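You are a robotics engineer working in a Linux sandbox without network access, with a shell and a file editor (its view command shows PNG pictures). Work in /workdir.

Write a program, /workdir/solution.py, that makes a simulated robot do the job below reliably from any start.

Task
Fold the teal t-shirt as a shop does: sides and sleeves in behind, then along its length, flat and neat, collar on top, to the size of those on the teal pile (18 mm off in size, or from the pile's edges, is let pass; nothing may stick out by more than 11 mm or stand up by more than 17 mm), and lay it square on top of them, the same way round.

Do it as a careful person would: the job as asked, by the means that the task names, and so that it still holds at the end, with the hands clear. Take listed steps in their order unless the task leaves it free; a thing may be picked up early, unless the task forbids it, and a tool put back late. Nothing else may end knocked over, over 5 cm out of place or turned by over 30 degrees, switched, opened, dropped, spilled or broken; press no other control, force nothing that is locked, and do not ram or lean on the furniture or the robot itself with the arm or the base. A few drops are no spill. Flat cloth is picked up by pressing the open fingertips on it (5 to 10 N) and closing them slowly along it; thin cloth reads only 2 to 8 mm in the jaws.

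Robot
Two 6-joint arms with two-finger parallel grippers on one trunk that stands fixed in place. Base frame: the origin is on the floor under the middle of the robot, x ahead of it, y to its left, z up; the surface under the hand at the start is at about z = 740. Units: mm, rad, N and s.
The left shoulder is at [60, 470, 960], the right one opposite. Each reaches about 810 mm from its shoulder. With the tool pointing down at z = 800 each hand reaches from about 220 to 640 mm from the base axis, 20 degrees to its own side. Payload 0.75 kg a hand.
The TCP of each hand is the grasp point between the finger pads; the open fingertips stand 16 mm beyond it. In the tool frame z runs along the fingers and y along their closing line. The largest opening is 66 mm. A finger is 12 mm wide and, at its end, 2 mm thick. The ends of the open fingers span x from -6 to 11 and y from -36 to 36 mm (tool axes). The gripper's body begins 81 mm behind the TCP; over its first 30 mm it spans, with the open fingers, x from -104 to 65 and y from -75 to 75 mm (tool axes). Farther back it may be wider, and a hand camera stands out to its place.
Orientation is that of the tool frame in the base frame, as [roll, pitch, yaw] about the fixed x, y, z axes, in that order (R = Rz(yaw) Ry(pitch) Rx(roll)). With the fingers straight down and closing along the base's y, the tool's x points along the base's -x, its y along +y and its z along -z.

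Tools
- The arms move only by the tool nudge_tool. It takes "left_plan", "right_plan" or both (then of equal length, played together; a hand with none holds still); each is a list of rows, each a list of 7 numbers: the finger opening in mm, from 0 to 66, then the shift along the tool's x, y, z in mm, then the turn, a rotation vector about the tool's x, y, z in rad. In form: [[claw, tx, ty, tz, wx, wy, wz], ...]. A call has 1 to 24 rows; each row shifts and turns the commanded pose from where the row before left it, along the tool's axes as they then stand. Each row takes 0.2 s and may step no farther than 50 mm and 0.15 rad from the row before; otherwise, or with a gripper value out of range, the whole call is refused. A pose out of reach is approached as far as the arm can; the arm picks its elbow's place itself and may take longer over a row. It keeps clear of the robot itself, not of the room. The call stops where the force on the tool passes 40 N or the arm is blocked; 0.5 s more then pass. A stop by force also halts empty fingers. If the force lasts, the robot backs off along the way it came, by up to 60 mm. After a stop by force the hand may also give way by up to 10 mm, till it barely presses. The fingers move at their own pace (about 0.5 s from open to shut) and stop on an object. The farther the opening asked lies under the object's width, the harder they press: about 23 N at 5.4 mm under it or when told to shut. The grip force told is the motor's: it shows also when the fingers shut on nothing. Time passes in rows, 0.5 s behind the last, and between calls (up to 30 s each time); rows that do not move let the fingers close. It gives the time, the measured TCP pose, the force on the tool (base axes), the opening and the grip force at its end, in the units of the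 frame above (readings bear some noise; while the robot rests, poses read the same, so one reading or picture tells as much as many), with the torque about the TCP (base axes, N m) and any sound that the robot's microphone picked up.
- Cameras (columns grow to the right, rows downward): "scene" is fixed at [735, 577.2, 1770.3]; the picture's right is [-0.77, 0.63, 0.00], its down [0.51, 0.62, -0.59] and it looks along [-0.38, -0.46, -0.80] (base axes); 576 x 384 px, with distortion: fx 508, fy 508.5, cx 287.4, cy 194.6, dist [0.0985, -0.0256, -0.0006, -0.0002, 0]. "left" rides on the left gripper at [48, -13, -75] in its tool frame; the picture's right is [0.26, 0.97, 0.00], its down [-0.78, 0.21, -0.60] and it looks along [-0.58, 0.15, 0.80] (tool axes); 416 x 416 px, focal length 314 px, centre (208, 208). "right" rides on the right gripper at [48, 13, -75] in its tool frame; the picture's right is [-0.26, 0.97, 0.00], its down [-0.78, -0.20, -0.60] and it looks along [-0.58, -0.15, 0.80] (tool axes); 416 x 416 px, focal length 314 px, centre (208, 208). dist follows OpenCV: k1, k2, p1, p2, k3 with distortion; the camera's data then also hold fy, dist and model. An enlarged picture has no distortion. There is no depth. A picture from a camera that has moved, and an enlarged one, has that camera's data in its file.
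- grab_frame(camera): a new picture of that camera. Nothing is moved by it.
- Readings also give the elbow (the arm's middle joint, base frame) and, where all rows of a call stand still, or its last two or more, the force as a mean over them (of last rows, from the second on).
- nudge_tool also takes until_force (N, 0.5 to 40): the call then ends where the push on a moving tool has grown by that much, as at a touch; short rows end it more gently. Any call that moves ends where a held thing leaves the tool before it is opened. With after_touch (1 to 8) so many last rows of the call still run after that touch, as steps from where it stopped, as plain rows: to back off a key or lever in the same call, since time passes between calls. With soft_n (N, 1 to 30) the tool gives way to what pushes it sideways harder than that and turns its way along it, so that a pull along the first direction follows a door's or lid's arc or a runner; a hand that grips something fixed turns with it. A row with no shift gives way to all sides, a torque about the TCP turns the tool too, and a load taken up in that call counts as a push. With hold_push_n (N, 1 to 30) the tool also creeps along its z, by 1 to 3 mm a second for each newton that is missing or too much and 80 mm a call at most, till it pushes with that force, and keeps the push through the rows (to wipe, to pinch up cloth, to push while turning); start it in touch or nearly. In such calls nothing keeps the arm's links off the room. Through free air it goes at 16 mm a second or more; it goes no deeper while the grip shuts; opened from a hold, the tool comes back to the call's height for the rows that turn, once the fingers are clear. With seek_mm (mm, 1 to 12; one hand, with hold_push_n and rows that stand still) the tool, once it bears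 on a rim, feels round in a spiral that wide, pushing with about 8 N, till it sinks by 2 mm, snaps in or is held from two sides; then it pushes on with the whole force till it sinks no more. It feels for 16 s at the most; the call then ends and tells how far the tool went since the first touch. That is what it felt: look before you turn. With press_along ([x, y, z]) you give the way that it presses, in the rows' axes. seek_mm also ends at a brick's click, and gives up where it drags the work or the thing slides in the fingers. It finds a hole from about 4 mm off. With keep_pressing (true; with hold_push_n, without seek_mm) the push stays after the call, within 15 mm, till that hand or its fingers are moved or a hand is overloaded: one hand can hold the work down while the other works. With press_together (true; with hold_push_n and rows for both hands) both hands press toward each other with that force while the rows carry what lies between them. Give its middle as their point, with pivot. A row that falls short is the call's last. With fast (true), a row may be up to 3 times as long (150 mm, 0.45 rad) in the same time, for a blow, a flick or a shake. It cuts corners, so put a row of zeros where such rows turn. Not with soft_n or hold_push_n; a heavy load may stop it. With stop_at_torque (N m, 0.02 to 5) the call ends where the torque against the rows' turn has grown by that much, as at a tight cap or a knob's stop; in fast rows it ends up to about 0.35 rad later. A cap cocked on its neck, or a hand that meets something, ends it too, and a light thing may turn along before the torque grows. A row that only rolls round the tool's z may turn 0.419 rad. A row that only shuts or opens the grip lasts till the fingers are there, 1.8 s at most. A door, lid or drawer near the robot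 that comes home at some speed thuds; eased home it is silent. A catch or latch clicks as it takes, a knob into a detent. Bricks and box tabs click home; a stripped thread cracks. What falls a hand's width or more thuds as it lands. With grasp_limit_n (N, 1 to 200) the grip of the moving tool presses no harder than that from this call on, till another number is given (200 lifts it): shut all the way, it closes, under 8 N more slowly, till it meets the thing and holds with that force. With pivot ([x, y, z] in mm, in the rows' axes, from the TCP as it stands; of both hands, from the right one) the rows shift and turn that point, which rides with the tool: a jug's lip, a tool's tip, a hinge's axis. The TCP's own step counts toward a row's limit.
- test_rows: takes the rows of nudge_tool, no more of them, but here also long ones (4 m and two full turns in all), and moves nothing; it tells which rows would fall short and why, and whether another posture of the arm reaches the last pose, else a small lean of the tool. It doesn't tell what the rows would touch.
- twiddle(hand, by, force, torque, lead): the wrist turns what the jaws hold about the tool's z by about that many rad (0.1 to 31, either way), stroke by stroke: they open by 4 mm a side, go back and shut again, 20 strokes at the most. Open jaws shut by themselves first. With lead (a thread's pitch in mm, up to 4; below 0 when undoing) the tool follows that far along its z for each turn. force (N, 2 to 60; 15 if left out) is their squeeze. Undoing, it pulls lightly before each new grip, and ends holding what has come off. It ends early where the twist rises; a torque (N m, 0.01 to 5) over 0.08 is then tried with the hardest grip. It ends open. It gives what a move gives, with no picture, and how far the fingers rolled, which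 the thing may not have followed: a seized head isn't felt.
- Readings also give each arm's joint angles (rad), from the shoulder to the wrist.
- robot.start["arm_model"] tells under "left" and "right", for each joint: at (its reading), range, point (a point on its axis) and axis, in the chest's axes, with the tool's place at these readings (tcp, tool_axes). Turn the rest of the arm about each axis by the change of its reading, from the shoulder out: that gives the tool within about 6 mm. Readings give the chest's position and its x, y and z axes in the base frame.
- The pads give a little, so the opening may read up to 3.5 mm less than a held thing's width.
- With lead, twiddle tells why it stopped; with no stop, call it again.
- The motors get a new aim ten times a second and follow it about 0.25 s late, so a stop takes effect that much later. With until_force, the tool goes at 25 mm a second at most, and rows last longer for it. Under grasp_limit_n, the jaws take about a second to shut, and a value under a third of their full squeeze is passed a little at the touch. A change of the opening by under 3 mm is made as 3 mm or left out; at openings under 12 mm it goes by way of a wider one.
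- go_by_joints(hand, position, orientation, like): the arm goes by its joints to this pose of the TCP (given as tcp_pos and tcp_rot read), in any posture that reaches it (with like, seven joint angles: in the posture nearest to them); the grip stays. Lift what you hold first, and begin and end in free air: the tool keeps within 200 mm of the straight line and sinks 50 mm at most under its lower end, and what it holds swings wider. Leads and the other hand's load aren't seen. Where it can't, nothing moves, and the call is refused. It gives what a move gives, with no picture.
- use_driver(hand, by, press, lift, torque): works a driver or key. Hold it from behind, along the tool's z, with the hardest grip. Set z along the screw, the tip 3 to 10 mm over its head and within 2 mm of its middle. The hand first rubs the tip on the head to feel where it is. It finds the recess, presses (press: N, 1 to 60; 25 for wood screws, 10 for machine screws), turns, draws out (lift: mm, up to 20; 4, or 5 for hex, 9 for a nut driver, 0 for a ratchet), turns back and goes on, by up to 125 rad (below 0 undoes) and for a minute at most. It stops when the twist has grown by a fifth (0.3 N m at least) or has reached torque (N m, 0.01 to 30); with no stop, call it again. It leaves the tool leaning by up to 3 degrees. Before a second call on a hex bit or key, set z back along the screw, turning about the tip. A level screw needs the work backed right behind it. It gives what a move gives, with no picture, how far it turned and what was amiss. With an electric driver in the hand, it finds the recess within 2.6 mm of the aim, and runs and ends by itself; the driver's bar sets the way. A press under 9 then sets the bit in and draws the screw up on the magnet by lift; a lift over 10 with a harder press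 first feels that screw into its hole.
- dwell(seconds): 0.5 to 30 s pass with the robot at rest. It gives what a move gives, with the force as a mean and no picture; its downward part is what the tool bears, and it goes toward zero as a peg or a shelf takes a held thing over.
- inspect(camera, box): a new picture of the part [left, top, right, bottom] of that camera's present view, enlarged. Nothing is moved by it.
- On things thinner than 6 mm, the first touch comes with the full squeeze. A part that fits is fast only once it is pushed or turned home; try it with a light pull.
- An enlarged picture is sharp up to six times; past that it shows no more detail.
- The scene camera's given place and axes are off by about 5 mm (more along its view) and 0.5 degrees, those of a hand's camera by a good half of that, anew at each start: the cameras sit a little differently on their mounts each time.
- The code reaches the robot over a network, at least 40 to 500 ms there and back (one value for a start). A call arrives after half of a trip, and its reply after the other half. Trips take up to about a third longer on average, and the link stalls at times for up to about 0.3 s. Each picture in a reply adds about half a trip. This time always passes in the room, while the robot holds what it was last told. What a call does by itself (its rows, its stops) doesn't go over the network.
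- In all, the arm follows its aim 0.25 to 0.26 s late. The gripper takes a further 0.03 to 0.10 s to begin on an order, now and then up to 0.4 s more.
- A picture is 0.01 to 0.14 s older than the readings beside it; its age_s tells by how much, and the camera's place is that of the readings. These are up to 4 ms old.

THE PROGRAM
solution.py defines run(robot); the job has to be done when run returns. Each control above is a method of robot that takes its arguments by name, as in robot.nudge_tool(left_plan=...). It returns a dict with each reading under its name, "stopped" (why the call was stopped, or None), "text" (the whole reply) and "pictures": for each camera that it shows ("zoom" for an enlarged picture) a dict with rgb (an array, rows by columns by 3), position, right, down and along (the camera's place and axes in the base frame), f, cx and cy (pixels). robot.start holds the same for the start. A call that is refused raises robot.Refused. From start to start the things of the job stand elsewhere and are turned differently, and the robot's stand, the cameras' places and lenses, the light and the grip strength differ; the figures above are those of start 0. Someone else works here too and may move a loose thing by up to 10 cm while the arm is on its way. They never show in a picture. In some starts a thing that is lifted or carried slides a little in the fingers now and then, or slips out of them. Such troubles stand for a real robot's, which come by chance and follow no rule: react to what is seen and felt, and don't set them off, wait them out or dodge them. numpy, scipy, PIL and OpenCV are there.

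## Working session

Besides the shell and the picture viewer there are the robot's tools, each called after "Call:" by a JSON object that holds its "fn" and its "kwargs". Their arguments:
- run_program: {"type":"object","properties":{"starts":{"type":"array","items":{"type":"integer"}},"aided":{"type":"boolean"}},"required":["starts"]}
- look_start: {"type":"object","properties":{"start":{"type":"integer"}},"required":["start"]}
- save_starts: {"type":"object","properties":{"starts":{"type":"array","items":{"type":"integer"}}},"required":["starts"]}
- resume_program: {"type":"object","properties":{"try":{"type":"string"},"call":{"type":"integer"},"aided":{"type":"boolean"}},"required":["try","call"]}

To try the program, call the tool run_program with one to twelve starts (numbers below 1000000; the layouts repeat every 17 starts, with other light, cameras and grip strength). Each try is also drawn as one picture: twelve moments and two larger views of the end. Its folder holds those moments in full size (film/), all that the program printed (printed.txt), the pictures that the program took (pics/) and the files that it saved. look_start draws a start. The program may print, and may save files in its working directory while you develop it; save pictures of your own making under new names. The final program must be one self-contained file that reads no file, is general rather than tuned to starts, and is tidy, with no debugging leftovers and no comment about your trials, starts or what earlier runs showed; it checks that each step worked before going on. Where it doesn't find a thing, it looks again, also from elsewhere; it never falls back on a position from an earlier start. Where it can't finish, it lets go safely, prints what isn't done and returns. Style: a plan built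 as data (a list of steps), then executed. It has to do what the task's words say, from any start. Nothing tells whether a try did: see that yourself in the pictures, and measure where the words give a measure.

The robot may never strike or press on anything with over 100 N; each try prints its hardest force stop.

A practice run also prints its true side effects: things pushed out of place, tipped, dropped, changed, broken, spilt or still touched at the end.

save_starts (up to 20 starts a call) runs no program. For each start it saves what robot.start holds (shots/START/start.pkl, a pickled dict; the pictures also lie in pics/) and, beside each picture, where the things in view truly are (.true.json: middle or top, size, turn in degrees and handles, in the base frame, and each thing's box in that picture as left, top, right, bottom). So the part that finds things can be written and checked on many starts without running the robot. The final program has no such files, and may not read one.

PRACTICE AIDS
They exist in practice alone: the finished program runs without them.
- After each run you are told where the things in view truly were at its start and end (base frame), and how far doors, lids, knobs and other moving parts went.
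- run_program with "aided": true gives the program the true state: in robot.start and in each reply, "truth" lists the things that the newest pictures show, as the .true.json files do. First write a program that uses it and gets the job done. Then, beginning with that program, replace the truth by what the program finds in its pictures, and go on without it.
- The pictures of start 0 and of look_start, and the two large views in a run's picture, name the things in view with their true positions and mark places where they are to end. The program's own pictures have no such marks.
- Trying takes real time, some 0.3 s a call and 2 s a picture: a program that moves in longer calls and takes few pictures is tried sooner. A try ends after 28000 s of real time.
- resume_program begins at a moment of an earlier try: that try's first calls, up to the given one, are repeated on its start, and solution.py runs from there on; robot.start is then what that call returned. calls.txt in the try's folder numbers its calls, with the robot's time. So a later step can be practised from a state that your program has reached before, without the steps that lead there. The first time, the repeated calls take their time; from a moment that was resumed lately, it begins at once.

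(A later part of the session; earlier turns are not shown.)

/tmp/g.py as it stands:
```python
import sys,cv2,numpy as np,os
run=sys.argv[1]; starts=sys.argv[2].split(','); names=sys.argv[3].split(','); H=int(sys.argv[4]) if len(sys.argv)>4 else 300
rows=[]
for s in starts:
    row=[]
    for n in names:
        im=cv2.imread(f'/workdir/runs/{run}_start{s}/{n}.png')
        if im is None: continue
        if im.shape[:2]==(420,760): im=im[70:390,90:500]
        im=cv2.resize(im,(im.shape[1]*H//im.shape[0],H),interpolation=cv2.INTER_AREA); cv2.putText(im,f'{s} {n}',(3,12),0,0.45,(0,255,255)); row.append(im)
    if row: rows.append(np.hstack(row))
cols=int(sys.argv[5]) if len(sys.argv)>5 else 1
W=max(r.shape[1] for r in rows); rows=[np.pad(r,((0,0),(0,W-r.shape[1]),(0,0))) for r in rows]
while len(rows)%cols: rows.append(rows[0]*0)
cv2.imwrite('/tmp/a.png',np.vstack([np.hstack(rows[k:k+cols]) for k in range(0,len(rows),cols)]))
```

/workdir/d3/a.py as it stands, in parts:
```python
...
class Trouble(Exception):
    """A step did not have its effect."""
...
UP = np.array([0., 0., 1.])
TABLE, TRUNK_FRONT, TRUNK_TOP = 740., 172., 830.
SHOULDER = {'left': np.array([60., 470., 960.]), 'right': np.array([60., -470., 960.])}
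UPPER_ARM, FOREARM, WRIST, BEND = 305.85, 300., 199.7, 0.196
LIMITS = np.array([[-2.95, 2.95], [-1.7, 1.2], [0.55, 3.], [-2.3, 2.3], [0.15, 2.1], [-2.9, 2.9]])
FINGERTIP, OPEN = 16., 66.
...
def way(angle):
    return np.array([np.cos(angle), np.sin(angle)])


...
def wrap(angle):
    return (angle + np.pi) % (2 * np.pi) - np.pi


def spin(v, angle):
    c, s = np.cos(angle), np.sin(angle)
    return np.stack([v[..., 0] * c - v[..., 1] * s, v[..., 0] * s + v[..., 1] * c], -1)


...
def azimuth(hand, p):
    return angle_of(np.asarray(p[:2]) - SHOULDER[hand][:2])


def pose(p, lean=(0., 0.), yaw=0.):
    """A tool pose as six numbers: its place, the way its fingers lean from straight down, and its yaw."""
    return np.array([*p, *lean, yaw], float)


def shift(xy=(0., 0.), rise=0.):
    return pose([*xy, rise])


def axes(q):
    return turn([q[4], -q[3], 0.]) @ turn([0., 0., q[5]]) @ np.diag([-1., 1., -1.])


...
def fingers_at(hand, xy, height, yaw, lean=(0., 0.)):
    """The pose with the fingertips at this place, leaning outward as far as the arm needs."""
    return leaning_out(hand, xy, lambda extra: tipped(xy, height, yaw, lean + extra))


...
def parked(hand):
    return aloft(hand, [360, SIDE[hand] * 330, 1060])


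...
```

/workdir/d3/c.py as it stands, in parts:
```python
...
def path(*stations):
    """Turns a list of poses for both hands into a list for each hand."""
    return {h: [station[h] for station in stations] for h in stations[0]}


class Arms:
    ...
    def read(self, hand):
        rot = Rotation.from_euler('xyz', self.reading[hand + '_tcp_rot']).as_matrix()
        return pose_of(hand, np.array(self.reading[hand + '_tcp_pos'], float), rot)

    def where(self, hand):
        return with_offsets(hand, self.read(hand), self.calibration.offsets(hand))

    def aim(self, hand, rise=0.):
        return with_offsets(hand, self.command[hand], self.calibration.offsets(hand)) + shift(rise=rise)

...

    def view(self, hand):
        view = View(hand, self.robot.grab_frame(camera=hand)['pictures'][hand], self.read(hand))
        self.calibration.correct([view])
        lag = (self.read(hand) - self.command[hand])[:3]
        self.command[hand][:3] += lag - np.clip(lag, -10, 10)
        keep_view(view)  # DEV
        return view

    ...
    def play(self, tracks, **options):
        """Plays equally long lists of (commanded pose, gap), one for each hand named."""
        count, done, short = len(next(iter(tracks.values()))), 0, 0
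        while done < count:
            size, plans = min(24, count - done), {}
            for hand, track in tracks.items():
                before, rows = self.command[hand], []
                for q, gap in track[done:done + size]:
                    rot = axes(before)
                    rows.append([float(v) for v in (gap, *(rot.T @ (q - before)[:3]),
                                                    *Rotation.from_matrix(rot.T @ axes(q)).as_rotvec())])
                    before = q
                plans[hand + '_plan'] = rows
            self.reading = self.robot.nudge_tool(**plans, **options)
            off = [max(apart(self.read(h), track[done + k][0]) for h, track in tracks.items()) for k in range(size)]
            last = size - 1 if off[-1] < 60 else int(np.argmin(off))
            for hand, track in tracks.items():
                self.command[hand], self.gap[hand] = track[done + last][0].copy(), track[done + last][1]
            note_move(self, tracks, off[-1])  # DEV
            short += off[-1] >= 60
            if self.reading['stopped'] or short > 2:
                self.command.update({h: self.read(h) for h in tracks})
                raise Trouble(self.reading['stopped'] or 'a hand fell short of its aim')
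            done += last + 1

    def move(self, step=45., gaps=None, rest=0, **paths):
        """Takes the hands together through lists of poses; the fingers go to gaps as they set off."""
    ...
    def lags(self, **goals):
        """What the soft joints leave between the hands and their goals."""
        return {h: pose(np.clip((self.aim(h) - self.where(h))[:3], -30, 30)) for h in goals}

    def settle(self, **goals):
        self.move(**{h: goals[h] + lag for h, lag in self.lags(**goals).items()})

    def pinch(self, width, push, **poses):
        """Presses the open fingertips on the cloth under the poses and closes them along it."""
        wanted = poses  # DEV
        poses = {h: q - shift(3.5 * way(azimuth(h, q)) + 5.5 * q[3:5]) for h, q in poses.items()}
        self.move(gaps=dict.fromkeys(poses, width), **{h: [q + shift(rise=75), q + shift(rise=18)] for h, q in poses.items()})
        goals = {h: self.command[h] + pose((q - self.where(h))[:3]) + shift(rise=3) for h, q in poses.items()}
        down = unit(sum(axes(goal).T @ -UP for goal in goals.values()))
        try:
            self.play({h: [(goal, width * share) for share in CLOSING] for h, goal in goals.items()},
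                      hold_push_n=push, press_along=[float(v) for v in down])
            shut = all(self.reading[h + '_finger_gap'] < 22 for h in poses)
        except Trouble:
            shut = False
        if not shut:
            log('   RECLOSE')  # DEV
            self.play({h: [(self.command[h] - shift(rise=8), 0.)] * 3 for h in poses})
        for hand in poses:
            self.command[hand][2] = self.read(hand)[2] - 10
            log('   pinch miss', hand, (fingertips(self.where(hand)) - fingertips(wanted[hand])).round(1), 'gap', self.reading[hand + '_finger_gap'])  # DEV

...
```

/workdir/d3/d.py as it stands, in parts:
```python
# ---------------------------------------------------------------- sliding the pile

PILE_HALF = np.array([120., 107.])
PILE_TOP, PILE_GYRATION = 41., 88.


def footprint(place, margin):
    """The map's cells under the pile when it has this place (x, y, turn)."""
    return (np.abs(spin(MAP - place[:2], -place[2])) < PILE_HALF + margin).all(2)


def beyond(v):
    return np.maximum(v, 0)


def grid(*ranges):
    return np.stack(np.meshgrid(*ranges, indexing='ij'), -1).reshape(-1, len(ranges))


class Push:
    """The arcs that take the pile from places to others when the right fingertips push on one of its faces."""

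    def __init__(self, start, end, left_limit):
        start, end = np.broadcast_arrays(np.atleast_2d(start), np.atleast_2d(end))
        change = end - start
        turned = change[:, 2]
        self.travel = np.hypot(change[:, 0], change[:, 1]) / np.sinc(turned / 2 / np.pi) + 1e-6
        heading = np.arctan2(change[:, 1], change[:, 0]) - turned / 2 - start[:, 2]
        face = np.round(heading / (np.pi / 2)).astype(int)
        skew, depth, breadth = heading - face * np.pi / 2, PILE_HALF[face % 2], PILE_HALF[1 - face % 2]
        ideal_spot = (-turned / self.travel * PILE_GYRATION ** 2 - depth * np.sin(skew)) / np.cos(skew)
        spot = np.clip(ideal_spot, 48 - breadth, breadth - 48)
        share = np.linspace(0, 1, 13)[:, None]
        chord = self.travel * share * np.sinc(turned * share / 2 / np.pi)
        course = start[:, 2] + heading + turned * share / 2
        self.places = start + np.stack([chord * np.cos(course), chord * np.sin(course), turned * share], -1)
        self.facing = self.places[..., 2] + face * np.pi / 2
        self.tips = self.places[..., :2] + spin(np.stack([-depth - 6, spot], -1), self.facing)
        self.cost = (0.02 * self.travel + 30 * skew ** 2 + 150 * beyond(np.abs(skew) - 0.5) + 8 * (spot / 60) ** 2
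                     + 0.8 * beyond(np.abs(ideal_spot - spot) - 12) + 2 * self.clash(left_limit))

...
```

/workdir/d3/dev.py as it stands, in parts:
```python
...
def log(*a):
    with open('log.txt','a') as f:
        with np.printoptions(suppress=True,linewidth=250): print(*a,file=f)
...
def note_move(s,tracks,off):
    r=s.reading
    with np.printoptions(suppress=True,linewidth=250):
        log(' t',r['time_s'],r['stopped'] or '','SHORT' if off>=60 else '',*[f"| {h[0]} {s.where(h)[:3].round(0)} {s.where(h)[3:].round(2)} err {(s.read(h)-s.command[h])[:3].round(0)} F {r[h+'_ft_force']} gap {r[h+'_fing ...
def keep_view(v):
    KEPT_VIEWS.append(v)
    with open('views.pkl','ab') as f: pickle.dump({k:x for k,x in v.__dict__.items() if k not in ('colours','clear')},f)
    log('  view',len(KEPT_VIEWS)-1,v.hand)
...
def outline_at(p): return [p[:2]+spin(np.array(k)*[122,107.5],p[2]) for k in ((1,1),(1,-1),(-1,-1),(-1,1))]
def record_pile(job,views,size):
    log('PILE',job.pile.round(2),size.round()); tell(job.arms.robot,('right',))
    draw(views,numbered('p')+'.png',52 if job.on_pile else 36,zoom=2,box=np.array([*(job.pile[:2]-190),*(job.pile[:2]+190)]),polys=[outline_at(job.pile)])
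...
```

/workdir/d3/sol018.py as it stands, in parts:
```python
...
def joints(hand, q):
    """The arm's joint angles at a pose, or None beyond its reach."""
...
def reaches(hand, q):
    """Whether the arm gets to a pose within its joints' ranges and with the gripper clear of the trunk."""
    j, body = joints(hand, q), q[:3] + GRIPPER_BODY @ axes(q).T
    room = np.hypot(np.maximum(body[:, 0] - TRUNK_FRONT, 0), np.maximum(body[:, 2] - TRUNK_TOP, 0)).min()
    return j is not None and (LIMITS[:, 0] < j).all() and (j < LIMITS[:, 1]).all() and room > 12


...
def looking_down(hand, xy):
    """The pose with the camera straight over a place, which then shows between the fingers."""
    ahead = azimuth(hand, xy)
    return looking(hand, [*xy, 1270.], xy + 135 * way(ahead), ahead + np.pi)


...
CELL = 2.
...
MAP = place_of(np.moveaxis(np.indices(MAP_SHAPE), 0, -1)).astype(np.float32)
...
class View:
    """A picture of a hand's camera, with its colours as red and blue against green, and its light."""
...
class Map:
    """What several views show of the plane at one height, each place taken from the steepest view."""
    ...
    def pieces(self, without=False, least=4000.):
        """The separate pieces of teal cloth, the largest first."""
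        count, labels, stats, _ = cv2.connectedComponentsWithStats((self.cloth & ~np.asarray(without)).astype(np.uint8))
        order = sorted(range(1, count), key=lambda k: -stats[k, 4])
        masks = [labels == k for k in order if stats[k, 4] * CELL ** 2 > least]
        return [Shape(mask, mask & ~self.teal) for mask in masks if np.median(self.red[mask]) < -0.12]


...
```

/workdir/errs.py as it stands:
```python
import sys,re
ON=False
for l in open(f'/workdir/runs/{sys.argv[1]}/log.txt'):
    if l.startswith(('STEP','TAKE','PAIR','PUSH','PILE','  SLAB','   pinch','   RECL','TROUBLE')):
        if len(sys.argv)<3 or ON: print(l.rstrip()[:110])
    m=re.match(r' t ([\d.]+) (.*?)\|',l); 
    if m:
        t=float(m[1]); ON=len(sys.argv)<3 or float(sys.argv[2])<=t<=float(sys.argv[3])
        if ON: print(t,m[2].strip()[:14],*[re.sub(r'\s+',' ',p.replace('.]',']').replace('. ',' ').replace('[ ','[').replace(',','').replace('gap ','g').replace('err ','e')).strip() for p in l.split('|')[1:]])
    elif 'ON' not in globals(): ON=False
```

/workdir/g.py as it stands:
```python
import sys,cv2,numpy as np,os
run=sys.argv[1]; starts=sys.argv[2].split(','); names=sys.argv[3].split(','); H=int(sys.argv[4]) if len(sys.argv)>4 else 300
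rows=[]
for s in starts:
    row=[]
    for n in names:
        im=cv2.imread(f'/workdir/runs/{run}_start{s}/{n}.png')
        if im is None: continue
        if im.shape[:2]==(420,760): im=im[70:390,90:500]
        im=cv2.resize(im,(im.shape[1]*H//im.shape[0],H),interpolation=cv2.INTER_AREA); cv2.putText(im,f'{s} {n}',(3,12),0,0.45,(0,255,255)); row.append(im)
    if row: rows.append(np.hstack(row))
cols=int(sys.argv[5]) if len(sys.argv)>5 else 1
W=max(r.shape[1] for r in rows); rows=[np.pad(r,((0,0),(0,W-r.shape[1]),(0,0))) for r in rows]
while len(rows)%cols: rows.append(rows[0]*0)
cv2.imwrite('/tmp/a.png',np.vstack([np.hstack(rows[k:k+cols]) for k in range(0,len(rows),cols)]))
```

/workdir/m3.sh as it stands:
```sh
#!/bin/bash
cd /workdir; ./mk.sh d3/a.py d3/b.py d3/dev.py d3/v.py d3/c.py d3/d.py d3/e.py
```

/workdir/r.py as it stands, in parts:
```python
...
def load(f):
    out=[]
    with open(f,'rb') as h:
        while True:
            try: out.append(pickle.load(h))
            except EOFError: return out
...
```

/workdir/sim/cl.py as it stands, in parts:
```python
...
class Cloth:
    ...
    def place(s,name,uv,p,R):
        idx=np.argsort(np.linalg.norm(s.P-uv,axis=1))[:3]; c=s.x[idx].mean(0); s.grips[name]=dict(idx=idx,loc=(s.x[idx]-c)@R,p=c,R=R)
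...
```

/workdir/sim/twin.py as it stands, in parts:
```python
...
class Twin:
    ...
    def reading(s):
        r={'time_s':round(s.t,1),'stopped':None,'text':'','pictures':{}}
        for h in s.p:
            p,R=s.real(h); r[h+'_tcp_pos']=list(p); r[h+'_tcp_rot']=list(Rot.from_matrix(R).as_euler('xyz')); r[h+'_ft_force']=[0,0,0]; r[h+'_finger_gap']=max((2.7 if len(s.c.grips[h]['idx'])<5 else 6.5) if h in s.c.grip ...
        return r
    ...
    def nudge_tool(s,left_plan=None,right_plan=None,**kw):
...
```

View /tmp/a.png

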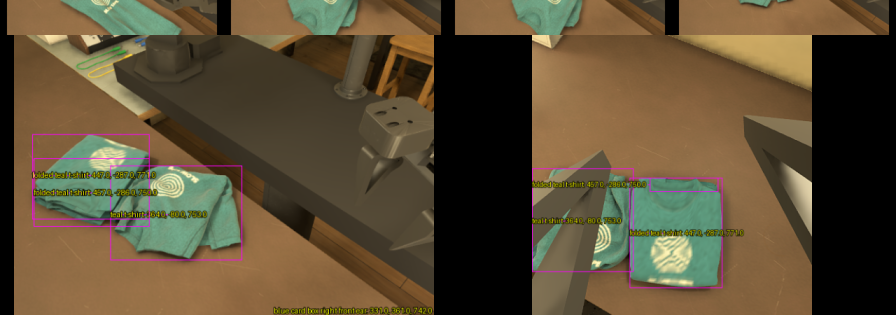

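```bash
cd /workdir; grep -rh -o "hand out of reach.\{0,420\}" runs/*/log.txt runs/*/printed.txt 2>/dev/null | sed -n '1p;5p;6p;12p'; echo; grep -rh -o "hand out of reach.*" runs/*/log.txt runs/*/printed.txt | grep -o "(row [^;]*;" | sed 's/[0-9.]\+/N/g' | sort | uniq -c | sort -rn | head; for s in 0 5 11; do python3 errs.py 018_start$s 165 200 | cut -c1-190 | grep -v SLAB; done; grep -A14 CRASH runs/018_start0/log.txt | tail -5
```

```text
hand out of reach, approached as far as the arm can: row 2 (row 2: joint 2 at its end (1 is at the shoulder); s
hand out of reach, approached as far as the arm can: row 16 (row 16: the arm is stretched; short by 4.0 mm
hand out of reach, approached as far as the arm can: row 7 (row 7: joint 2 at its end (1 is at the shoulder)

      2 (row N: joint N at its end (N is at the shoulder);
      1 (row N: the arm is stretched;
170.0  l [612 372 1125] [0.4 -0.08 -1.46] e[-5 -2 4] F [-3.9 0.1 -3.7] g4.9 r [658 -55 1103] [0.9 0.64 -1.47] e[ 5 2 -10] F [-5.8 -3.3 -2.4] g2.6
171.1  l [612 372 1125] [0.4 -0.08 -1.46] e[-5 -2 4] F [-3.7 0.4 -2.1] g4.9 r [658 -55 1103] [0.9 0.64 -1.47] e[ 5 2 -10] F [-5.7 -4.3 -2.1] g2.6
175.2  l [335 342 793] [0.37 0.02 -1.46] e[4 -2 3] F [-0.1 -1.0 0.1] g4.9 r [377 -72 772] [0.39 -0.37 -1.47] e[ 5 -1 -17] F [2.5 4.0 -2.0] g2.3
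176.6  l [285 338 771] [0.36 0.03 -1.47] e[4 -1 6] F [-0.4 -0.5 0.7] g4.9 r [341 -76 762] [0.41 -0.36 -1.48] e[18 1 -2] F [2.7 2.9 6.9] g2.6
177.5  l [285 338 770] [0.36 0.03 -1.47] e[8 -3 11] F [-0.1 -0.4 0.8] g4.9 r [324 -77 762] [0.41 -0.36 -1.48] e[18 1 -4] F [3.0 2.4 6.8] g2.6
178.3  l [283 339 770] [0.36 0.03 -1.46] e[21 -1 11] F [0.2 0.5 0.0] g14.8 r [323 -77 761] [0.41 -0.36 -1.48] e[31 2 -4] F [5.1 4.1 5.4] g14.0
179.8  l [276 343 893] [0.35 0.04 -1.47] e[13 5 4] F [0.2 -0.5 -1.9] g43.9 r [310 -82 876] [0.38 -0.39 -1.48] e[18 -3 -20] F [0.2 -0.6 -0.6] g44.2
185.3  l [347 323 1167] [0.01 -0.83 1.19] e[10 5 5] F [-2.1 0.1 -1.7] g65.8 r [351 -62 1145] [0 0.79 -1.32] e[14 3 -17] F [0.3 0.9 -0.2] g66.0
186.1  l [349 320 1179] [-0.01 -0.86 1.29] e[9 4 5] F [-1.9 -0.3 -1.9] g65.8 r [354 -63 1159] [-0.01 0.84 -1.32] e[15 1 -15] F [-0.8 0.7 -1.6] g66.0
187.8  l [486 320 1155] [0.22 -0.88 1.17] e[9 3 8] F [-2.8 -0.9 -1.4] g65.8 r [487 -66 1143] [0.22 0.87 -1.17] e[10 -1 -4] F [-4.2 -2.1 -2.2] g66.0
STEP tuck in the second side and sleeve
TAKE left [465. 358.] -1.46 0 [464.61 358.42 756.     0.    -0.    -1.46]
TAKE right [510. -71.] 1.68 0 [510.53 -72.68 755.92  -0.01   0.1    1.68]
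194.4  l [478 359 844] [0.01 -0.01 -1.46] e[17 -0 13] F [0.0 0.8 1.0] g39.8 r [522 -76 830] [-0.02 0.1 1.67] e[14 -1 -1] F [-6.1 -4.6 0.9] g40.0
195.5  l [479 358 789] [0.01 -0.02 -1.46] e[18 -1 15] F [0.4 0.3 1.3] g39.8 r [533 -66 809] [0.04 0.14 1.67] e[25 10 36] F [-7.9 -7.5 4.3] g40.0
165.3  l [609 367 1120] [0.41 -0.09 -1.47] e[-8 -4 -1] F [-0.3 -0.8 1.3] g4.1 r [657 -41 1110] [0.9 0.64 -1.48] e[10 3 -7] F [-1.6 -0.4 -2.1] g2.6
166.1  l [609 367 1120] [0.41 -0.09 -1.47] e[-8 -4 -1] F [1.0 -0.3 1.4] g4.1 r [657 -41 1109] [0.9 0.64 -1.48] e[10 3 -7] F [-2.2 -1.4 -0.6] g2.6
170.4  l [329 337 792] [0.36 0.02 -1.47] e[-2 -4 2] F [1.0 0.3 0.3] g4.1 r [383 -68 776] [0.38 -0.38 -1.46] e[10 1 -13] F [2.4 5.0 -2.0] g2.4
171.7  l [287 332 770] [0.36 0.02 -1.46] e[5 -3 5] F [0.7 -0.5 2.2] g4.3 r [342 -72 761] [0.4 -0.38 -1.48] e[19 2 -2] F [3.0 3.7 3.5] g2.6
172.5  l [285 332 770] [0.36 0.02 -1.46] e[8 -7 9] F [1.4 1.0 1.0] g4.3 r [322 -74 762] [0.4 -0.38 -1.47] e[18 2 -5] F [3.2 3.4 1.7] g2.6
173.4  l [285 332 769] [0.36 0.01 -1.47] e[22 -5 9] F [1.4 0.0 2.3] g15.1 r [319 -75 759] [0.39 -0.38 -1.48] e[29 2 -7] F [3.9 4.4 0.9] g15.1
174.9  l [277 339 890] [0.34 0.04 -1.47] e[15 2 0] F [0.6 0.2 -0.4] g44.2 r [313 -78 880] [0.38 -0.39 -1.47] e[23 -1 -16] F [-0.8 -0.3 -1.7] g44.2
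180.3  l [351 318 1162] [-0 -0.83 1.19] e[14 1 0] F [-1.4 -1.2 -1.4] g66.0 r [357 -61 1148] [0 0.79 -1.32] e[20 5 -15] F [-0.1 -0.4 -1.9] g66.0
181.2  l [354 319 1175] [-0.01 -0.87 1.3 ] e[15 2 2] F [-2.2 -0.3 -2.0] g66.0 r [359 -60 1162] [-0.01 0.84 -1.31] e[19 5 -11] F [-1.2 -0.5 -1.9] g66.0
182.8  l [485 318 1148] [0.21 -0.88 1.17] e[9 2 0] F [-2.7 0.0 -0.8] g66.0 r [486 -61 1144] [0.22 0.87 -1.17] e[10 4 -4] F [-3.8 -2.3 -2.6] g66.0
STEP tuck in the second side and sleeve
TAKE left [460. 360.] -1.45 0 [460.34 360.19 756.     0.    -0.    -1.45]
TAKE right [510. -65.] 1.69 0 [510.51 -67.48 755.82  -0.02   0.15   1.69]
189.5  l [469 359 837] [-0 -0.02 -1.44] e[13 -2 6] F [-1.5 0.4 0.3] g40.1 r [523 -70 827] [-0.02 0.14 1.68] e[14 0 -4] F [-5.0 -4.1 0.1] g40.1
190.6  l [470 358 783] [-0 -0.01 -1.45] e[13 -3 9] F [0.3 0.1 1.7] g40.1 r [525 -68 774] [-0.01 0.14 1.69] e[17 2 1] F [0.1 -0.2 1.1] g40.1
198.6  l [458 359 761] [0.01 -0.02 -1.45] e[14 -5 11] F [0.0 0.0 9.4] g2.6 r [509 -70 757] [-0.01 0.15 1.68] e[19 3 -2] F [-2.8 -4.8 6.9] g4.1
   pinch miss left [-1.9 -1.8  4.8] gap 2.6
   pinch miss right [-0.8 -2.   0.8] gap 4.1
PAIR [483.9 145.7] 428.6 1.69
165.6  l [616 368 1116] [0.4 -0.09 -1.46] e[-1 -1 -4] F [-3.8 -0.4 -2.0] g3.0 r [657 -48 1108] [0.9 0.65 -1.47] e[4 4 -5] F [-2.9 -1.3 -0.9] g2.3
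169.6  l [338 337 796] [0.36 0.02 -1.46] e[6 -2 6] F [-0.4 -0.1 1.0] g3.0 r [376 -63 777] [0.38 -0.37 -1.47] e[ 4 3 -12] F [2.0 4.3 -1.0] g2.3
170.8  l [289 331 770] [0.36 0.02 -1.46] e[7 -3 5] F [1.2 0.1 0.6] g3.0 r [336 -67 764] [0.39 -0.36 -1.48] e[13 5 0] F [3.0 2.7 5.0] g2.3
171.7  l [283 333 766] [0.36 0.02 -1.46] e[8 -4 6] F [0.9 0.5 1.5] g3.0 r [322 -70 764] [0.4 -0.35 -1.48] e[12 6 1] F [3.2 2.9 4.4] g2.3
173.0  l [282 333 765] [0.36 0.02 -1.47] e[30 -1 5] F [0.8 0.6 1.2] g14.9 r [312 -71 761] [0.39 -0.36 -1.47] e[24 8 -2] F [1.2 2.6 1.1] g15.2
174.4  l [275 340 888] [0.34 0.04 -1.47] e[23 6 -2] F [-0.3 -0.5 -1.9] g43.9 r [308 -78 881] [0.38 -0.39 -1.47] e[21 1 -12] F [0.1 -0.1 -1.1] g44.2
180.1  l [358 322 1162] [-0 -0.83 1.19] e[22 5 -0] F [-3.2 -0.3 -2.1] g66.0 r [358 -59 1153] [0 0.81 -1.33] e[21 6 -9] F [1.7 2.2 1.2] g66.0
180.9  l [362 322 1174] [-0.01 -0.86 1.3 ] e[22 5 0] F [-1.9 -1.2 -2.4] g66.0 r [361 -61 1161] [-0.01 0.85 -1.33] e[22 4 -12] F [-0.1 1.3 -0.7] g66.0
182.2  l [488 324 1146] [0.22 -0.88 1.18] e[11 7 -2] F [-3.0 -0.4 -1.7] g66.0 r [483 -63 1145] [0.22 0.88 -1.18] e[6 2 -3] F [-2.8 -2.2 -1.7] g66.0
STEP tuck in the second side and sleeve
TAKE left [464. 359.] -1.46 0 [464.18 358.75 756.     0.    -0.    -1.46]
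TAKE right [510. -65.] 1.68 0 [510.75 -67.02 755.82  -0.02   0.15   1.68]
188.5  l [473 360 834] [0 -0.02 -1.45] e[12 0 3] F [0.3 -0.1 0.8] g39.9 r [517 -65 830] [-0.03 0.16 1.67] e[8 5 -1] F [-5.2 -4.0 -0.2] g39.9
189.5  l [473 360 780] [0.01 -0.01 -1.45] e[12 0 6] F [1.1 0.1 0.8] g39.9 r [519 -64 778] [-0.02 0.16 1.67] e[11 6 5] F [-0.2 0.4 0.9] g39.9
196.9  l [461 358 760] [0.01 -0.01 -1.46] e[12 -2 7] F [0.4 0.0 8.6] g5.0 r [509 -66 760] [-0.01 0.17 1.68] e[12 10 5] F [0.0 -1.1 9.0] g4.6
   pinch miss left [-2.8 -0.9  4.4] gap 5.0
   pinch miss right [-1.3  1.2  3.9] gap 4.6
PAIR [485.3 147.2] 424.0 1.684
199.2  l [345 346 904] [0 -0.02 -1.46] e[13 1 6] F [2.3 -2.4 -1.3] g4.6 r [391 -78 887] [-0.03 0.16 1.68] e[10 4 -10] F [4.2 3.5 -0.8] g4.3
  File "solution.py", line 638, in pinch
    self.play({h: [(goal, width * share) for share in CLOSING] for h, goal in goals.items()},
    ~~~~~~~~~^^^^^^^^^^^^^^^^^^^^^^^^^^^^^^^^^^^^^^^^^^^^^^^^^^^^^^^^^^^^^^^^^^^^^^^^^^^^^^^^
              hold_push_n=push, press_along=[float(v) for v in down])
              ^^^^^^^^^^^^^^^^^^^^^^^^^^^^^^^^^^^^^^^^^^^^^^^^^^^^^^^
```

```bash
cd /workdir; python3 - <<'E'
import re
def sub(fn,a,b,n=1):
    s=open(fn).read(); assert s.count(a)>=1,(fn,a); open(fn,'w').write(s.replace(a,b) if n==0 else s.replace(a,b,n))
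sub('d3/a.py','[0.55, 3.]','[0.6, 3.]')
sub('d3/a.py','[-1.7, 1.2]','[-1.7, 1.17]')
# moving
sub('d3/c.py','''        lag = (self.read(hand) - self.command[hand])[:3]
        self.command[hand][:3] += lag - np.clip(lag, -10, 10)
''','''        self.catch_up(hand)
''')
sub('d3/c.py','''    def view(self, hand):''','''    def catch_up(self, hand):
        """Where a row falls short, the robot's command stays behind the one that is kept here."""
        lag = (self.read(hand) - self.command[hand])[:3]
        self.command[hand][:3] += lag - np.clip(lag, -9, 9)

    def view(self, hand):''')
sub('d3/c.py','''            self.reading = self.robot.nudge_tool(**plans, **options)
''','''            try:
                self.reading = self.robot.nudge_tool(**plans, **options)
            except self.robot.Refused as refusal:
                raise Trouble(f'a move was refused: {refusal}')
''')
sub('d3/c.py','''            note_move(self, tracks, off[-1])  # DEV
''','''                if f'{hand} hand out of reach' in self.reading['text'] and done + last + 1 == count:
                    self.catch_up(hand)
            note_move(self, tracks, off[-1])  # DEV
''')
sub('d3/c.py','''        goals = {h: self.command[h] + pose((q - self.where(h))[:3]) + shift(rise=3) for h, q in poses.items()}
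''','''        if max(np.linalg.norm((q - self.where(h))[:3]) for h, q in poses.items()) > 42:
            self.settle(**{h: q + shift(rise=18) for h, q in poses.items()})
        goals = {h: self.command[h] + pose(np.clip((q - self.where(h))[:3] + 3 * UP, [-20, -20, -38], 20)) for h, q in poses.items()}
''')
sub('d3/dev.py','''def keep_view(v):''','''    for l in r['text'].split('\\n'):
        if 'reach' in l or 'clear' in l or 'short' in l: log('   NOTE',l[:260])
def keep_view(v):''')
sub('d3/dev.py','''def record_pile(job,views,size):
    log('PILE',job.pile.round(2),size.round())''','''def record_pile(job,views,size):
    log('PILE',job.pile.round(2),np.round(size,2))''')
# pile
open('d3/d.py','w').write('''# ---------------------------------------------------------------- sliding the pile

PILE_HALF = np.array([118., 105.])
PILE_TOP, PILE_GYRATION = 41., 88.
PUSH_HEIGHT, PUSH_LEAN = 12., 0.3


def footprint(place, margin):
    """The map's cells under the pile when it has this place (x, y, turn)."""
    return (np.abs(spin(MAP - place[:2], -place[2])) < PILE_HALF + margin).all(2)


def beyond(v):
    return np.maximum(v, 0)


def grid(*ranges):
    return np.stack(np.meshgrid(*ranges, indexing='ij'), -1).reshape(-1, len(ranges))


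def fit_pile(cloth, near, turns, half):
    """The place at which a rectangle lies best along the cloth's outline, and how well: 1 if all round."""
    offsets = CELL * (np.moveaxis(np.indices((191, 191)), 0, -1) - 95.)
    window = np.ix_(*(np.flatnonzero(np.abs(line - at_) < 320) for line, at_ in ((MAP[:, 0, 0], near[0]), (MAP[0, :, 1], near[1]))))
    scores = []
    for angle in turns:
        out = (np.abs(spin(offsets, -angle)) - half).max(2)
        inner, outer = (np.abs(out - side) < 8 for side in (-8, 8))
        stamp = inner / inner.sum() - outer / outer.sum()
        scores.append(cv2.filter2D(cloth[window].astype(np.float32), -1, stamp, borderType=cv2.BORDER_CONSTANT))
    weights = beyond(np.array(scores) - np.max(scores) + 0.06)
    weights /= weights.sum()
    return np.array([*np.einsum('kij,ijn->n', weights, MAP[window]), weights.sum((1, 2)) @ turns]), np.max(scores)


class Push:
    """The arcs that take the pile from places to others when the right fingertips push on one of its faces."""

    def __init__(self, start, end, fence):
        start, end = np.broadcast_arrays(np.atleast_2d(start), np.atleast_2d(end))
        change = end - start
        turned = change[:, 2]
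        self.travel = np.hypot(change[:, 0], change[:, 1]) / np.sinc(turned / 2 / np.pi) + 1e-6
        heading = np.arctan2(change[:, 1], change[:, 0]) - turned / 2 - start[:, 2]
        face = np.round(heading / (np.pi / 2)).astype(int)
        skew, depth, breadth = heading - face * np.pi / 2, PILE_HALF[face % 2], PILE_HALF[1 - face % 2]
        ideal_spot = (-turned / self.travel * PILE_GYRATION ** 2 - depth * np.sin(skew)) / np.cos(skew)
        spot = np.clip(ideal_spot, 52 - breadth, breadth - 52)
        share = np.linspace(0, 1, 13)[:, None]
        chord = self.travel * share * np.sinc(turned * share / 2 / np.pi)
        course = start[:, 2] + heading + turned * share / 2
        self.places = start + np.stack([chord * np.cos(course), chord * np.sin(course), turned * share], -1)
        self.facing = self.places[..., 2] + face * np.pi / 2
        self.tips = self.places[..., :2] + spin(np.stack([-depth - 8, spot], -1), self.facing)
        slip = self.travel * (0.25 * np.abs(skew) + beyond(np.abs(skew) - 0.15))
        self.cost = (0.02 * self.travel + 1.5 * slip + 60 * beyond(np.abs(skew) - 0.35) + 8 * (spot / 60) ** 2
                     + 0.8 * beyond(np.abs(ideal_spot - spot) - 12) + 2 * self.clash(*fence))

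    def clash(self, post, outward):
        """By how much the hand leaves its reach, or it or the pile meets the trunk or crosses the fence."""
        ahead = np.stack([np.cos(self.facing), np.sin(self.facing)], -1)
        wrist = np.linalg.norm(self.tips - 50 * ahead - SHOULDER['right'][:2], axis=-1)
        hand = (beyond(wrist - 595) + beyond(230 - wrist) + beyond((self.tips - post) @ outward + 25)
                + beyond(TRUNK_FRONT + 105 + 40 * beyond(ahead[..., 0]) - self.tips[..., 0]))
        corners = self.places[:, :, None, :2] + spin(PILE_HALF * grid((1, -1), (1, -1)), self.places[..., 2:])
        pile = (beyond(TRUNK_FRONT + 45 - corners[..., 0]) + beyond((corners - post) @ outward)).max(2)
        return hand.max(0) + beyond(pile - pile[0]).max(0)


def off_goal(places, goal, weights):
    change = np.atleast_2d(places) - goal
    return np.linalg.norm(np.column_stack([spin(change[:, :2], -goal[2]), change[:, 2]]) * weights, axis=1)


def next_push(place, goal, weights, fence):
    """The best push: to a place near the goal, or to one from which a second push gets there."""
    near = goal + grid(np.arange(-24, 25, 4), np.arange(-24, 25, 4), np.arange(-.25, .26, .025))
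    via = grid(np.arange(320, 581, 10), np.arange(-760, -160, 20), np.arange(-.9, .91, .06))
    second = Push(via, goal, fence)
    costs = np.append(0.5 * Push(place, near, fence).cost + 1.5 * off_goal(near, goal, weights),
                      0.3 * Push(place, via, fence).cost + 0.5 * second.cost + 0.015 * second.travel + 14)
    return Push(place, np.vstack([near, via])[costs.argmin()], fence), costs.min()


def push_pile(arms, push):
    """Pushes low on the bottom shirt, stretch by stretch, with the height put right before each."""
    facing, tips = push.facing[:, 0], push.tips[:, 0]
    ahead = azimuth('right', tips[6])
    yaw = facing - facing[6] + ahead + wrap(facing[6] - ahead)

    def pushing(k, back=0., height=PUSH_HEIGHT):
        return fingers_at('right', tips[k] - back * way(facing[k]), height, yaw[k], PUSH_LEAN * way(facing[k]))

    if max(abs(yaw[k] - azimuth('right', pushing(k, 28)[:3] - WRIST * axes(pushing(k, 28))[:, 2])) for k in (0, 6, 12)) > 2.8:
        yaw -= np.pi * np.sign(yaw[6] - ahead)
    try:
        arms.move(gaps={'right': OPEN}, right=[pushing(0, 40, 170), pushing(0, 28, 26)], left=[parked('left')] * 2)
        arms.settle(right=pushing(0, 28))
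        stations, height = range(0, 13, 1 if push.travel[0] > 240 else 2 if push.travel[0] > 120 else 4), PUSH_HEIGHT
        for stretch in np.array_split(stations, 1 + int(push.travel[0] / 110)):
            if arms.reading['right_ft_force'][2] > 5:
                height = min(height + 4, PUSH_HEIGHT + 8)
            lag = arms.lags(right=None)['right'] * [0.7, 0.7, 0.7, 0, 0, 0]
            arms.move(step=30, right=[pushing(k, 0., height) + lag for k in stretch])
        arms.settle(right=pushing(12, 0., height))
    except Trouble as trouble:
        print('while sliding the pile:', trouble)
    back = -way(facing[-1])
    arms.move(right=[arms.aim('right', 6) + shift(25 * back), arms.aim('right', 140) + shift(35 * back)])
''')
E
cat > t_fit.py <<'E'
import sys,pickle,re,numpy as np,cv2
sys.path.insert(0,'/workdir'); import solution as P
np.set_printoptions(suppress=True,precision=2)
def views(d):
    out=[]
    with open(d+'/views.pkl','rb') as f:
        while 1:
            try: out.append(pickle.load(f))
            except EOFError: return out
def mk(d):
    v=P.View.__new__(P.View); pic=dict(position=d['eye'],right=d['rot'][:,0],down=d['rot'][:,1],along=d['rot'][:,2],f=d['focal'],cx=d['centre'][0]+.5,cy=d['centre'][1]+.5,rgb=d['rgb'])
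    P.View.__init__(v,d['hand'],pic,P.pose([400,0,1000])); return v
if __name__=='__main__':
  for s in sys.argv[2].split(','):
    d=f'/workdir/runs/{sys.argv[1]}_start{s}'; Vs=views(d); L=open(d+'/log.txt').read().split('\n'); on=False; row=[]
    for i,l in enumerate(L):
        if l.startswith('FOLD') and 'STEP fold the shirt' in '\n'.join(L[:i]): on=True
        if l.startswith('PILE'):
            k=int(L[i-1].split()[1]); S=[np.array(eval(m[0])+[float(m[1])]) for m in re.findall(r'SLAB (\[.*?\]) (\S+)','\n'.join(L[i+1:i+3]))]
            if not S: continue
            t=max(S,key=lambda a:a[2]); t=np.array([t[0],t[1],np.radians(t[3]+90)]); v=mk(Vs[k]); m=P.Map([v],52 if on else 36); cloth=np.any([p.mask for p in m.pieces(least=15000)],0)
            p,q=P.fit_pile(cloth,v.eye[:2],t[2]+np.arange(-.5,.4,.025),P.PILE_HALF+5*on); e=p-t; row.append(f"{'*'*on}({e[0]:.0f},{e[1]:.0f},{e[2]:.2f}|{q:.2f})")
    print(s,*row)
E
./m3.sh; time python3 t_fit.py 018 4,5,6,7,9,11,15,16
```

```text
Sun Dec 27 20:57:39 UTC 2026
4 (-1,-4,-0.06|0.55) (1,-2,-0.04|0.65) (0,-3,-0.04|0.67) (-4,3,-0.01|0.58) (-6,-1,-0.01|0.66) (-4,1,0.01|0.54) (-6,-1,-0.00|0.66)
5 *(-13,-7,-0.09|0.55)
6 (5,1,-0.02|0.66) (6,-2,0.01|0.61) (6,-5,-0.02|0.63) (6,-3,-0.03|0.63) *(-2,-16,0.03|0.57) *(-5,-18,0.05|0.55) *(-10,-12,0.02|0.58) *(-6,-19,0.06|0.52) *(-11,-11,0.01|0.58) *(-6,-19,0.07|0.53)
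7 (-8,-2,-0.04|0.68) (-7,-2,-0.02|0.62) (-7,-2,-0.02|0.63) *(-19,-8,-0.07|0.68) *(-23,-1,-0.07|0.69)
9 (-0,1,-0.02|0.65) (-1,1,-0.03|0.58) (-0,1,-0.01|0.60) (-0,1,-0.04|0.57) (0,1,0.01|0.54) (1,2,0.01|0.56) (-2,6,-0.03|0.49)
11 (-1,0,-0.01|0.64) (-2,-0,-0.01|0.63) (-1,-0,0.01|0.60) *(-12,-3,0.03|0.65) *(-9,6,-0.07|0.54) *(-12,3,0.01|0.64) *(-12,-1,0.02|0.65) *(-9,7,-0.04|0.60) *(-12,2,0.04|0.57) *(-11,5,-0.00|0.61) *(-12,2,0.00|0.63)
15 (5,-0,-0.01|0.63) (4,-1,-0.01|0.58) (3,-2,0.01|0.59) *(-36,-28,-0.09|0.41)
16 (3,2,-0.03|0.66) (3,2,-0.00|0.62) (3,1,-0.02|0.62) (3,1,-0.00|0.62) (2,1,-0.02|0.60) *(8,-10,0.12|0.60) *(13,-13,0.03|0.46) *(10,-10,0.08|0.61) *(11,-10,0.11|0.62) *(10,-10,0.08|0.62)
real	0m32.860s
user	0m31.929s
sys	0m0.852s
```

```bash
cd /workdir; python3 g.py 018 4,7,9,11 p,p_1,p_2,p_3 250 1
```

```text
(no output)
```

View /tmp/a.png

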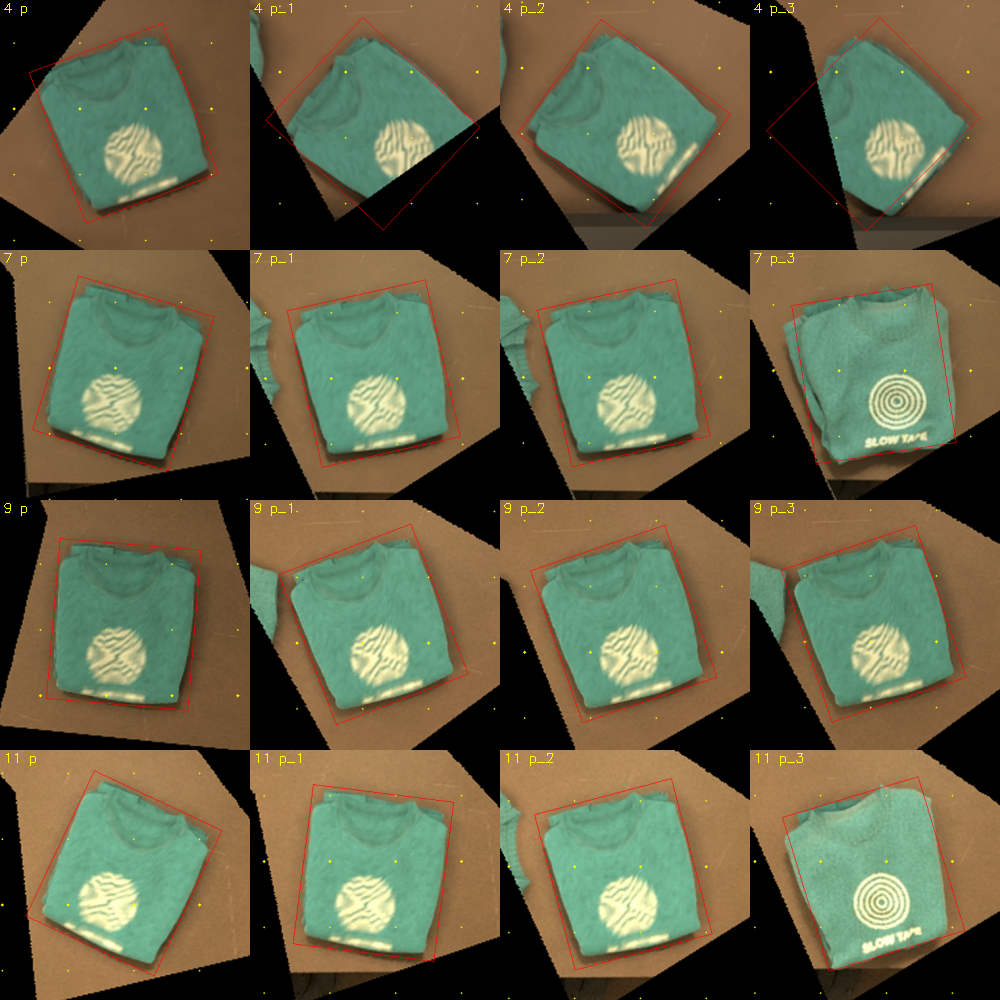

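```bash
cd /workdir; python3 - <<'E'
def sub(fn,a,b,n=1):
    s=open(fn).read(); assert s.count(a)>=1,(fn,a); open(fn,'w').write(s.replace(a,b) if n==0 else s.replace(a,b,n))
sub('d3/d.py','''def fit_pile(cloth, near, turns, half):
    """The place at which a rectangle lies best along the cloth's outline, and how well: 1 if all round."""''','''def fit_pile(cloth, near, turns, margin):
    """The place at which the pile's tapering shape lies best along the cloth's outline, and how well: 1 if all round."""''')
sub('d3/d.py','''        out = (np.abs(spin(offsets, -angle)) - half).max(2)
''','''        along, aside = np.moveaxis(spin(offsets, -angle), -1, 0)
        out = np.maximum(np.abs(along) - PILE_HALF[0] + 7, np.abs(aside) - PILE_HALF[1] + 9 - 0.055 * along) - margin
''')
sub('d3/d.py','PILE_HALF = np.array([118., 105.])','PILE_HALF = np.array([121., 107.])')
sub('d3/d.py','[-depth - 8, spot]','[-depth - 6, spot]')
sub('t_fit.py','P.PILE_HALF+5*on','7*on')
E
./m3.sh; time python3 t_fit.py 018 4,6,7,9,11,15,16; python3 - <<'E'
import sys; sys.path.insert(0,'/workdir'); import solution as P, numpy as np
np.set_printoptions(suppress=True,precision=2)
for xy in ((375,-698),(423,-667),(391,-682),(532,-600),(518,-534),(388,-262),(330,-420),(560,-400)):
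    q=P.looking_down('right',np.array(xy,float)); print(xy,q,P.joints('right',q),P.reaches('right',q))
E
```

```text
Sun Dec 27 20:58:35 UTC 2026
4 (4,-2,-0.01|0.55) (1,-2,-0.05|0.75) (1,-3,-0.05|0.75) (5,-1,-0.01|0.61) (-1,-3,0.01|0.62) (6,-1,0.01|0.63) (-1,-2,0.02|0.61)
6 (4,1,-0.02|0.75) (5,-1,-0.01|0.70) (6,-4,-0.04|0.68) (6,-3,-0.04|0.72) *(-2,-13,-0.01|0.63) *(-4,-15,0.01|0.62) *(-9,-10,-0.01|0.66) *(-6,-15,0.01|0.60) *(-9,-9,-0.02|0.67) *(-6,-15,0.01|0.60)
7 (-9,-1,-0.05|0.75) (-7,-2,-0.03|0.77) (-7,-2,-0.03|0.76) *(-18,-13,-0.09|0.69) *(-25,-4,-0.07|0.68)
9 (-1,2,-0.03|0.75) (-1,1,-0.03|0.76) (0,1,-0.01|0.77) (-0,-0,-0.03|0.74) (1,-0,-0.02|0.69) (1,0,-0.02|0.71) (2,-2,-0.03|0.64)
11 (-1,0,-0.02|0.74) (-2,-0,-0.01|0.76) (-1,-0,-0.00|0.76) *(-13,-3,0.02|0.77) *(-10,5,-0.05|0.58) *(-12,4,-0.00|0.77) *(-12,0,0.00|0.78) *(-10,6,-0.02|0.69) *(-12,5,0.00|0.65) *(-11,5,-0.00|0.75) *(-12,2,0.00|0.76)
15 (5,0,-0.02|0.71) (4,-0,-0.02|0.73) (3,-2,-0.00|0.75) *(-35,-31,0.05|0.43)
16 (3,2,-0.03|0.76) (3,1,-0.01|0.76) (3,1,-0.03|0.78) (3,1,-0.01|0.76) (3,0,-0.02|0.75) *(6,-6,0.07|0.60) *(15,-9,-0.10|0.49) *(9,-7,0.01|0.60) *(9,-6,0.06|0.61) *(9,-7,0.01|0.61)
(375, -698) [ 397.13 -713.59 1184.18    0.72   -0.52   -3.51] [-0.62 -0.31  1.73 -0.    0.83  2.89] True
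(423, -667) [ 446.95 -679.61 1184.18    0.78   -0.43   -3.38] [-0.5  -0.24  1.66 -0.    0.83  2.89] True
(391, -682) [ 413.98 -696.31 1184.18    0.75   -0.48   -3.45] [-0.57 -0.3   1.72 -0.    0.83  2.89] True
(532, -600) [ 558.19 -606.86 1184.18    0.86   -0.24   -3.15] [-0.27  0.02  1.38 -0.    0.85  2.89] True
(518, -534) [ 544.85 -537.41 1184.18    0.88   -0.12   -3.02] [-0.14 -0.07  1.49 -0.    0.83  2.89] True
(388, -262) [ 410.67 -247.21 1184.18    0.75    0.48   -2.32] [ 0.57 -0.31  1.73 -0.    0.83  2.89] True
(330, -420) [ 356.55 -414.73 1184.18    0.88    0.16   -2.7 ] [ 0.19 -0.68  1.99 -0.    0.95  2.89] True
(560, -400) [ 586.76 -395.91 1184.18    0.88    0.12   -2.75] [ 0.14  0.07  1.31 -0.    0.86  2.89] True
real	0m28.227s
user	0m27.772s
sys	0m0.639s
```

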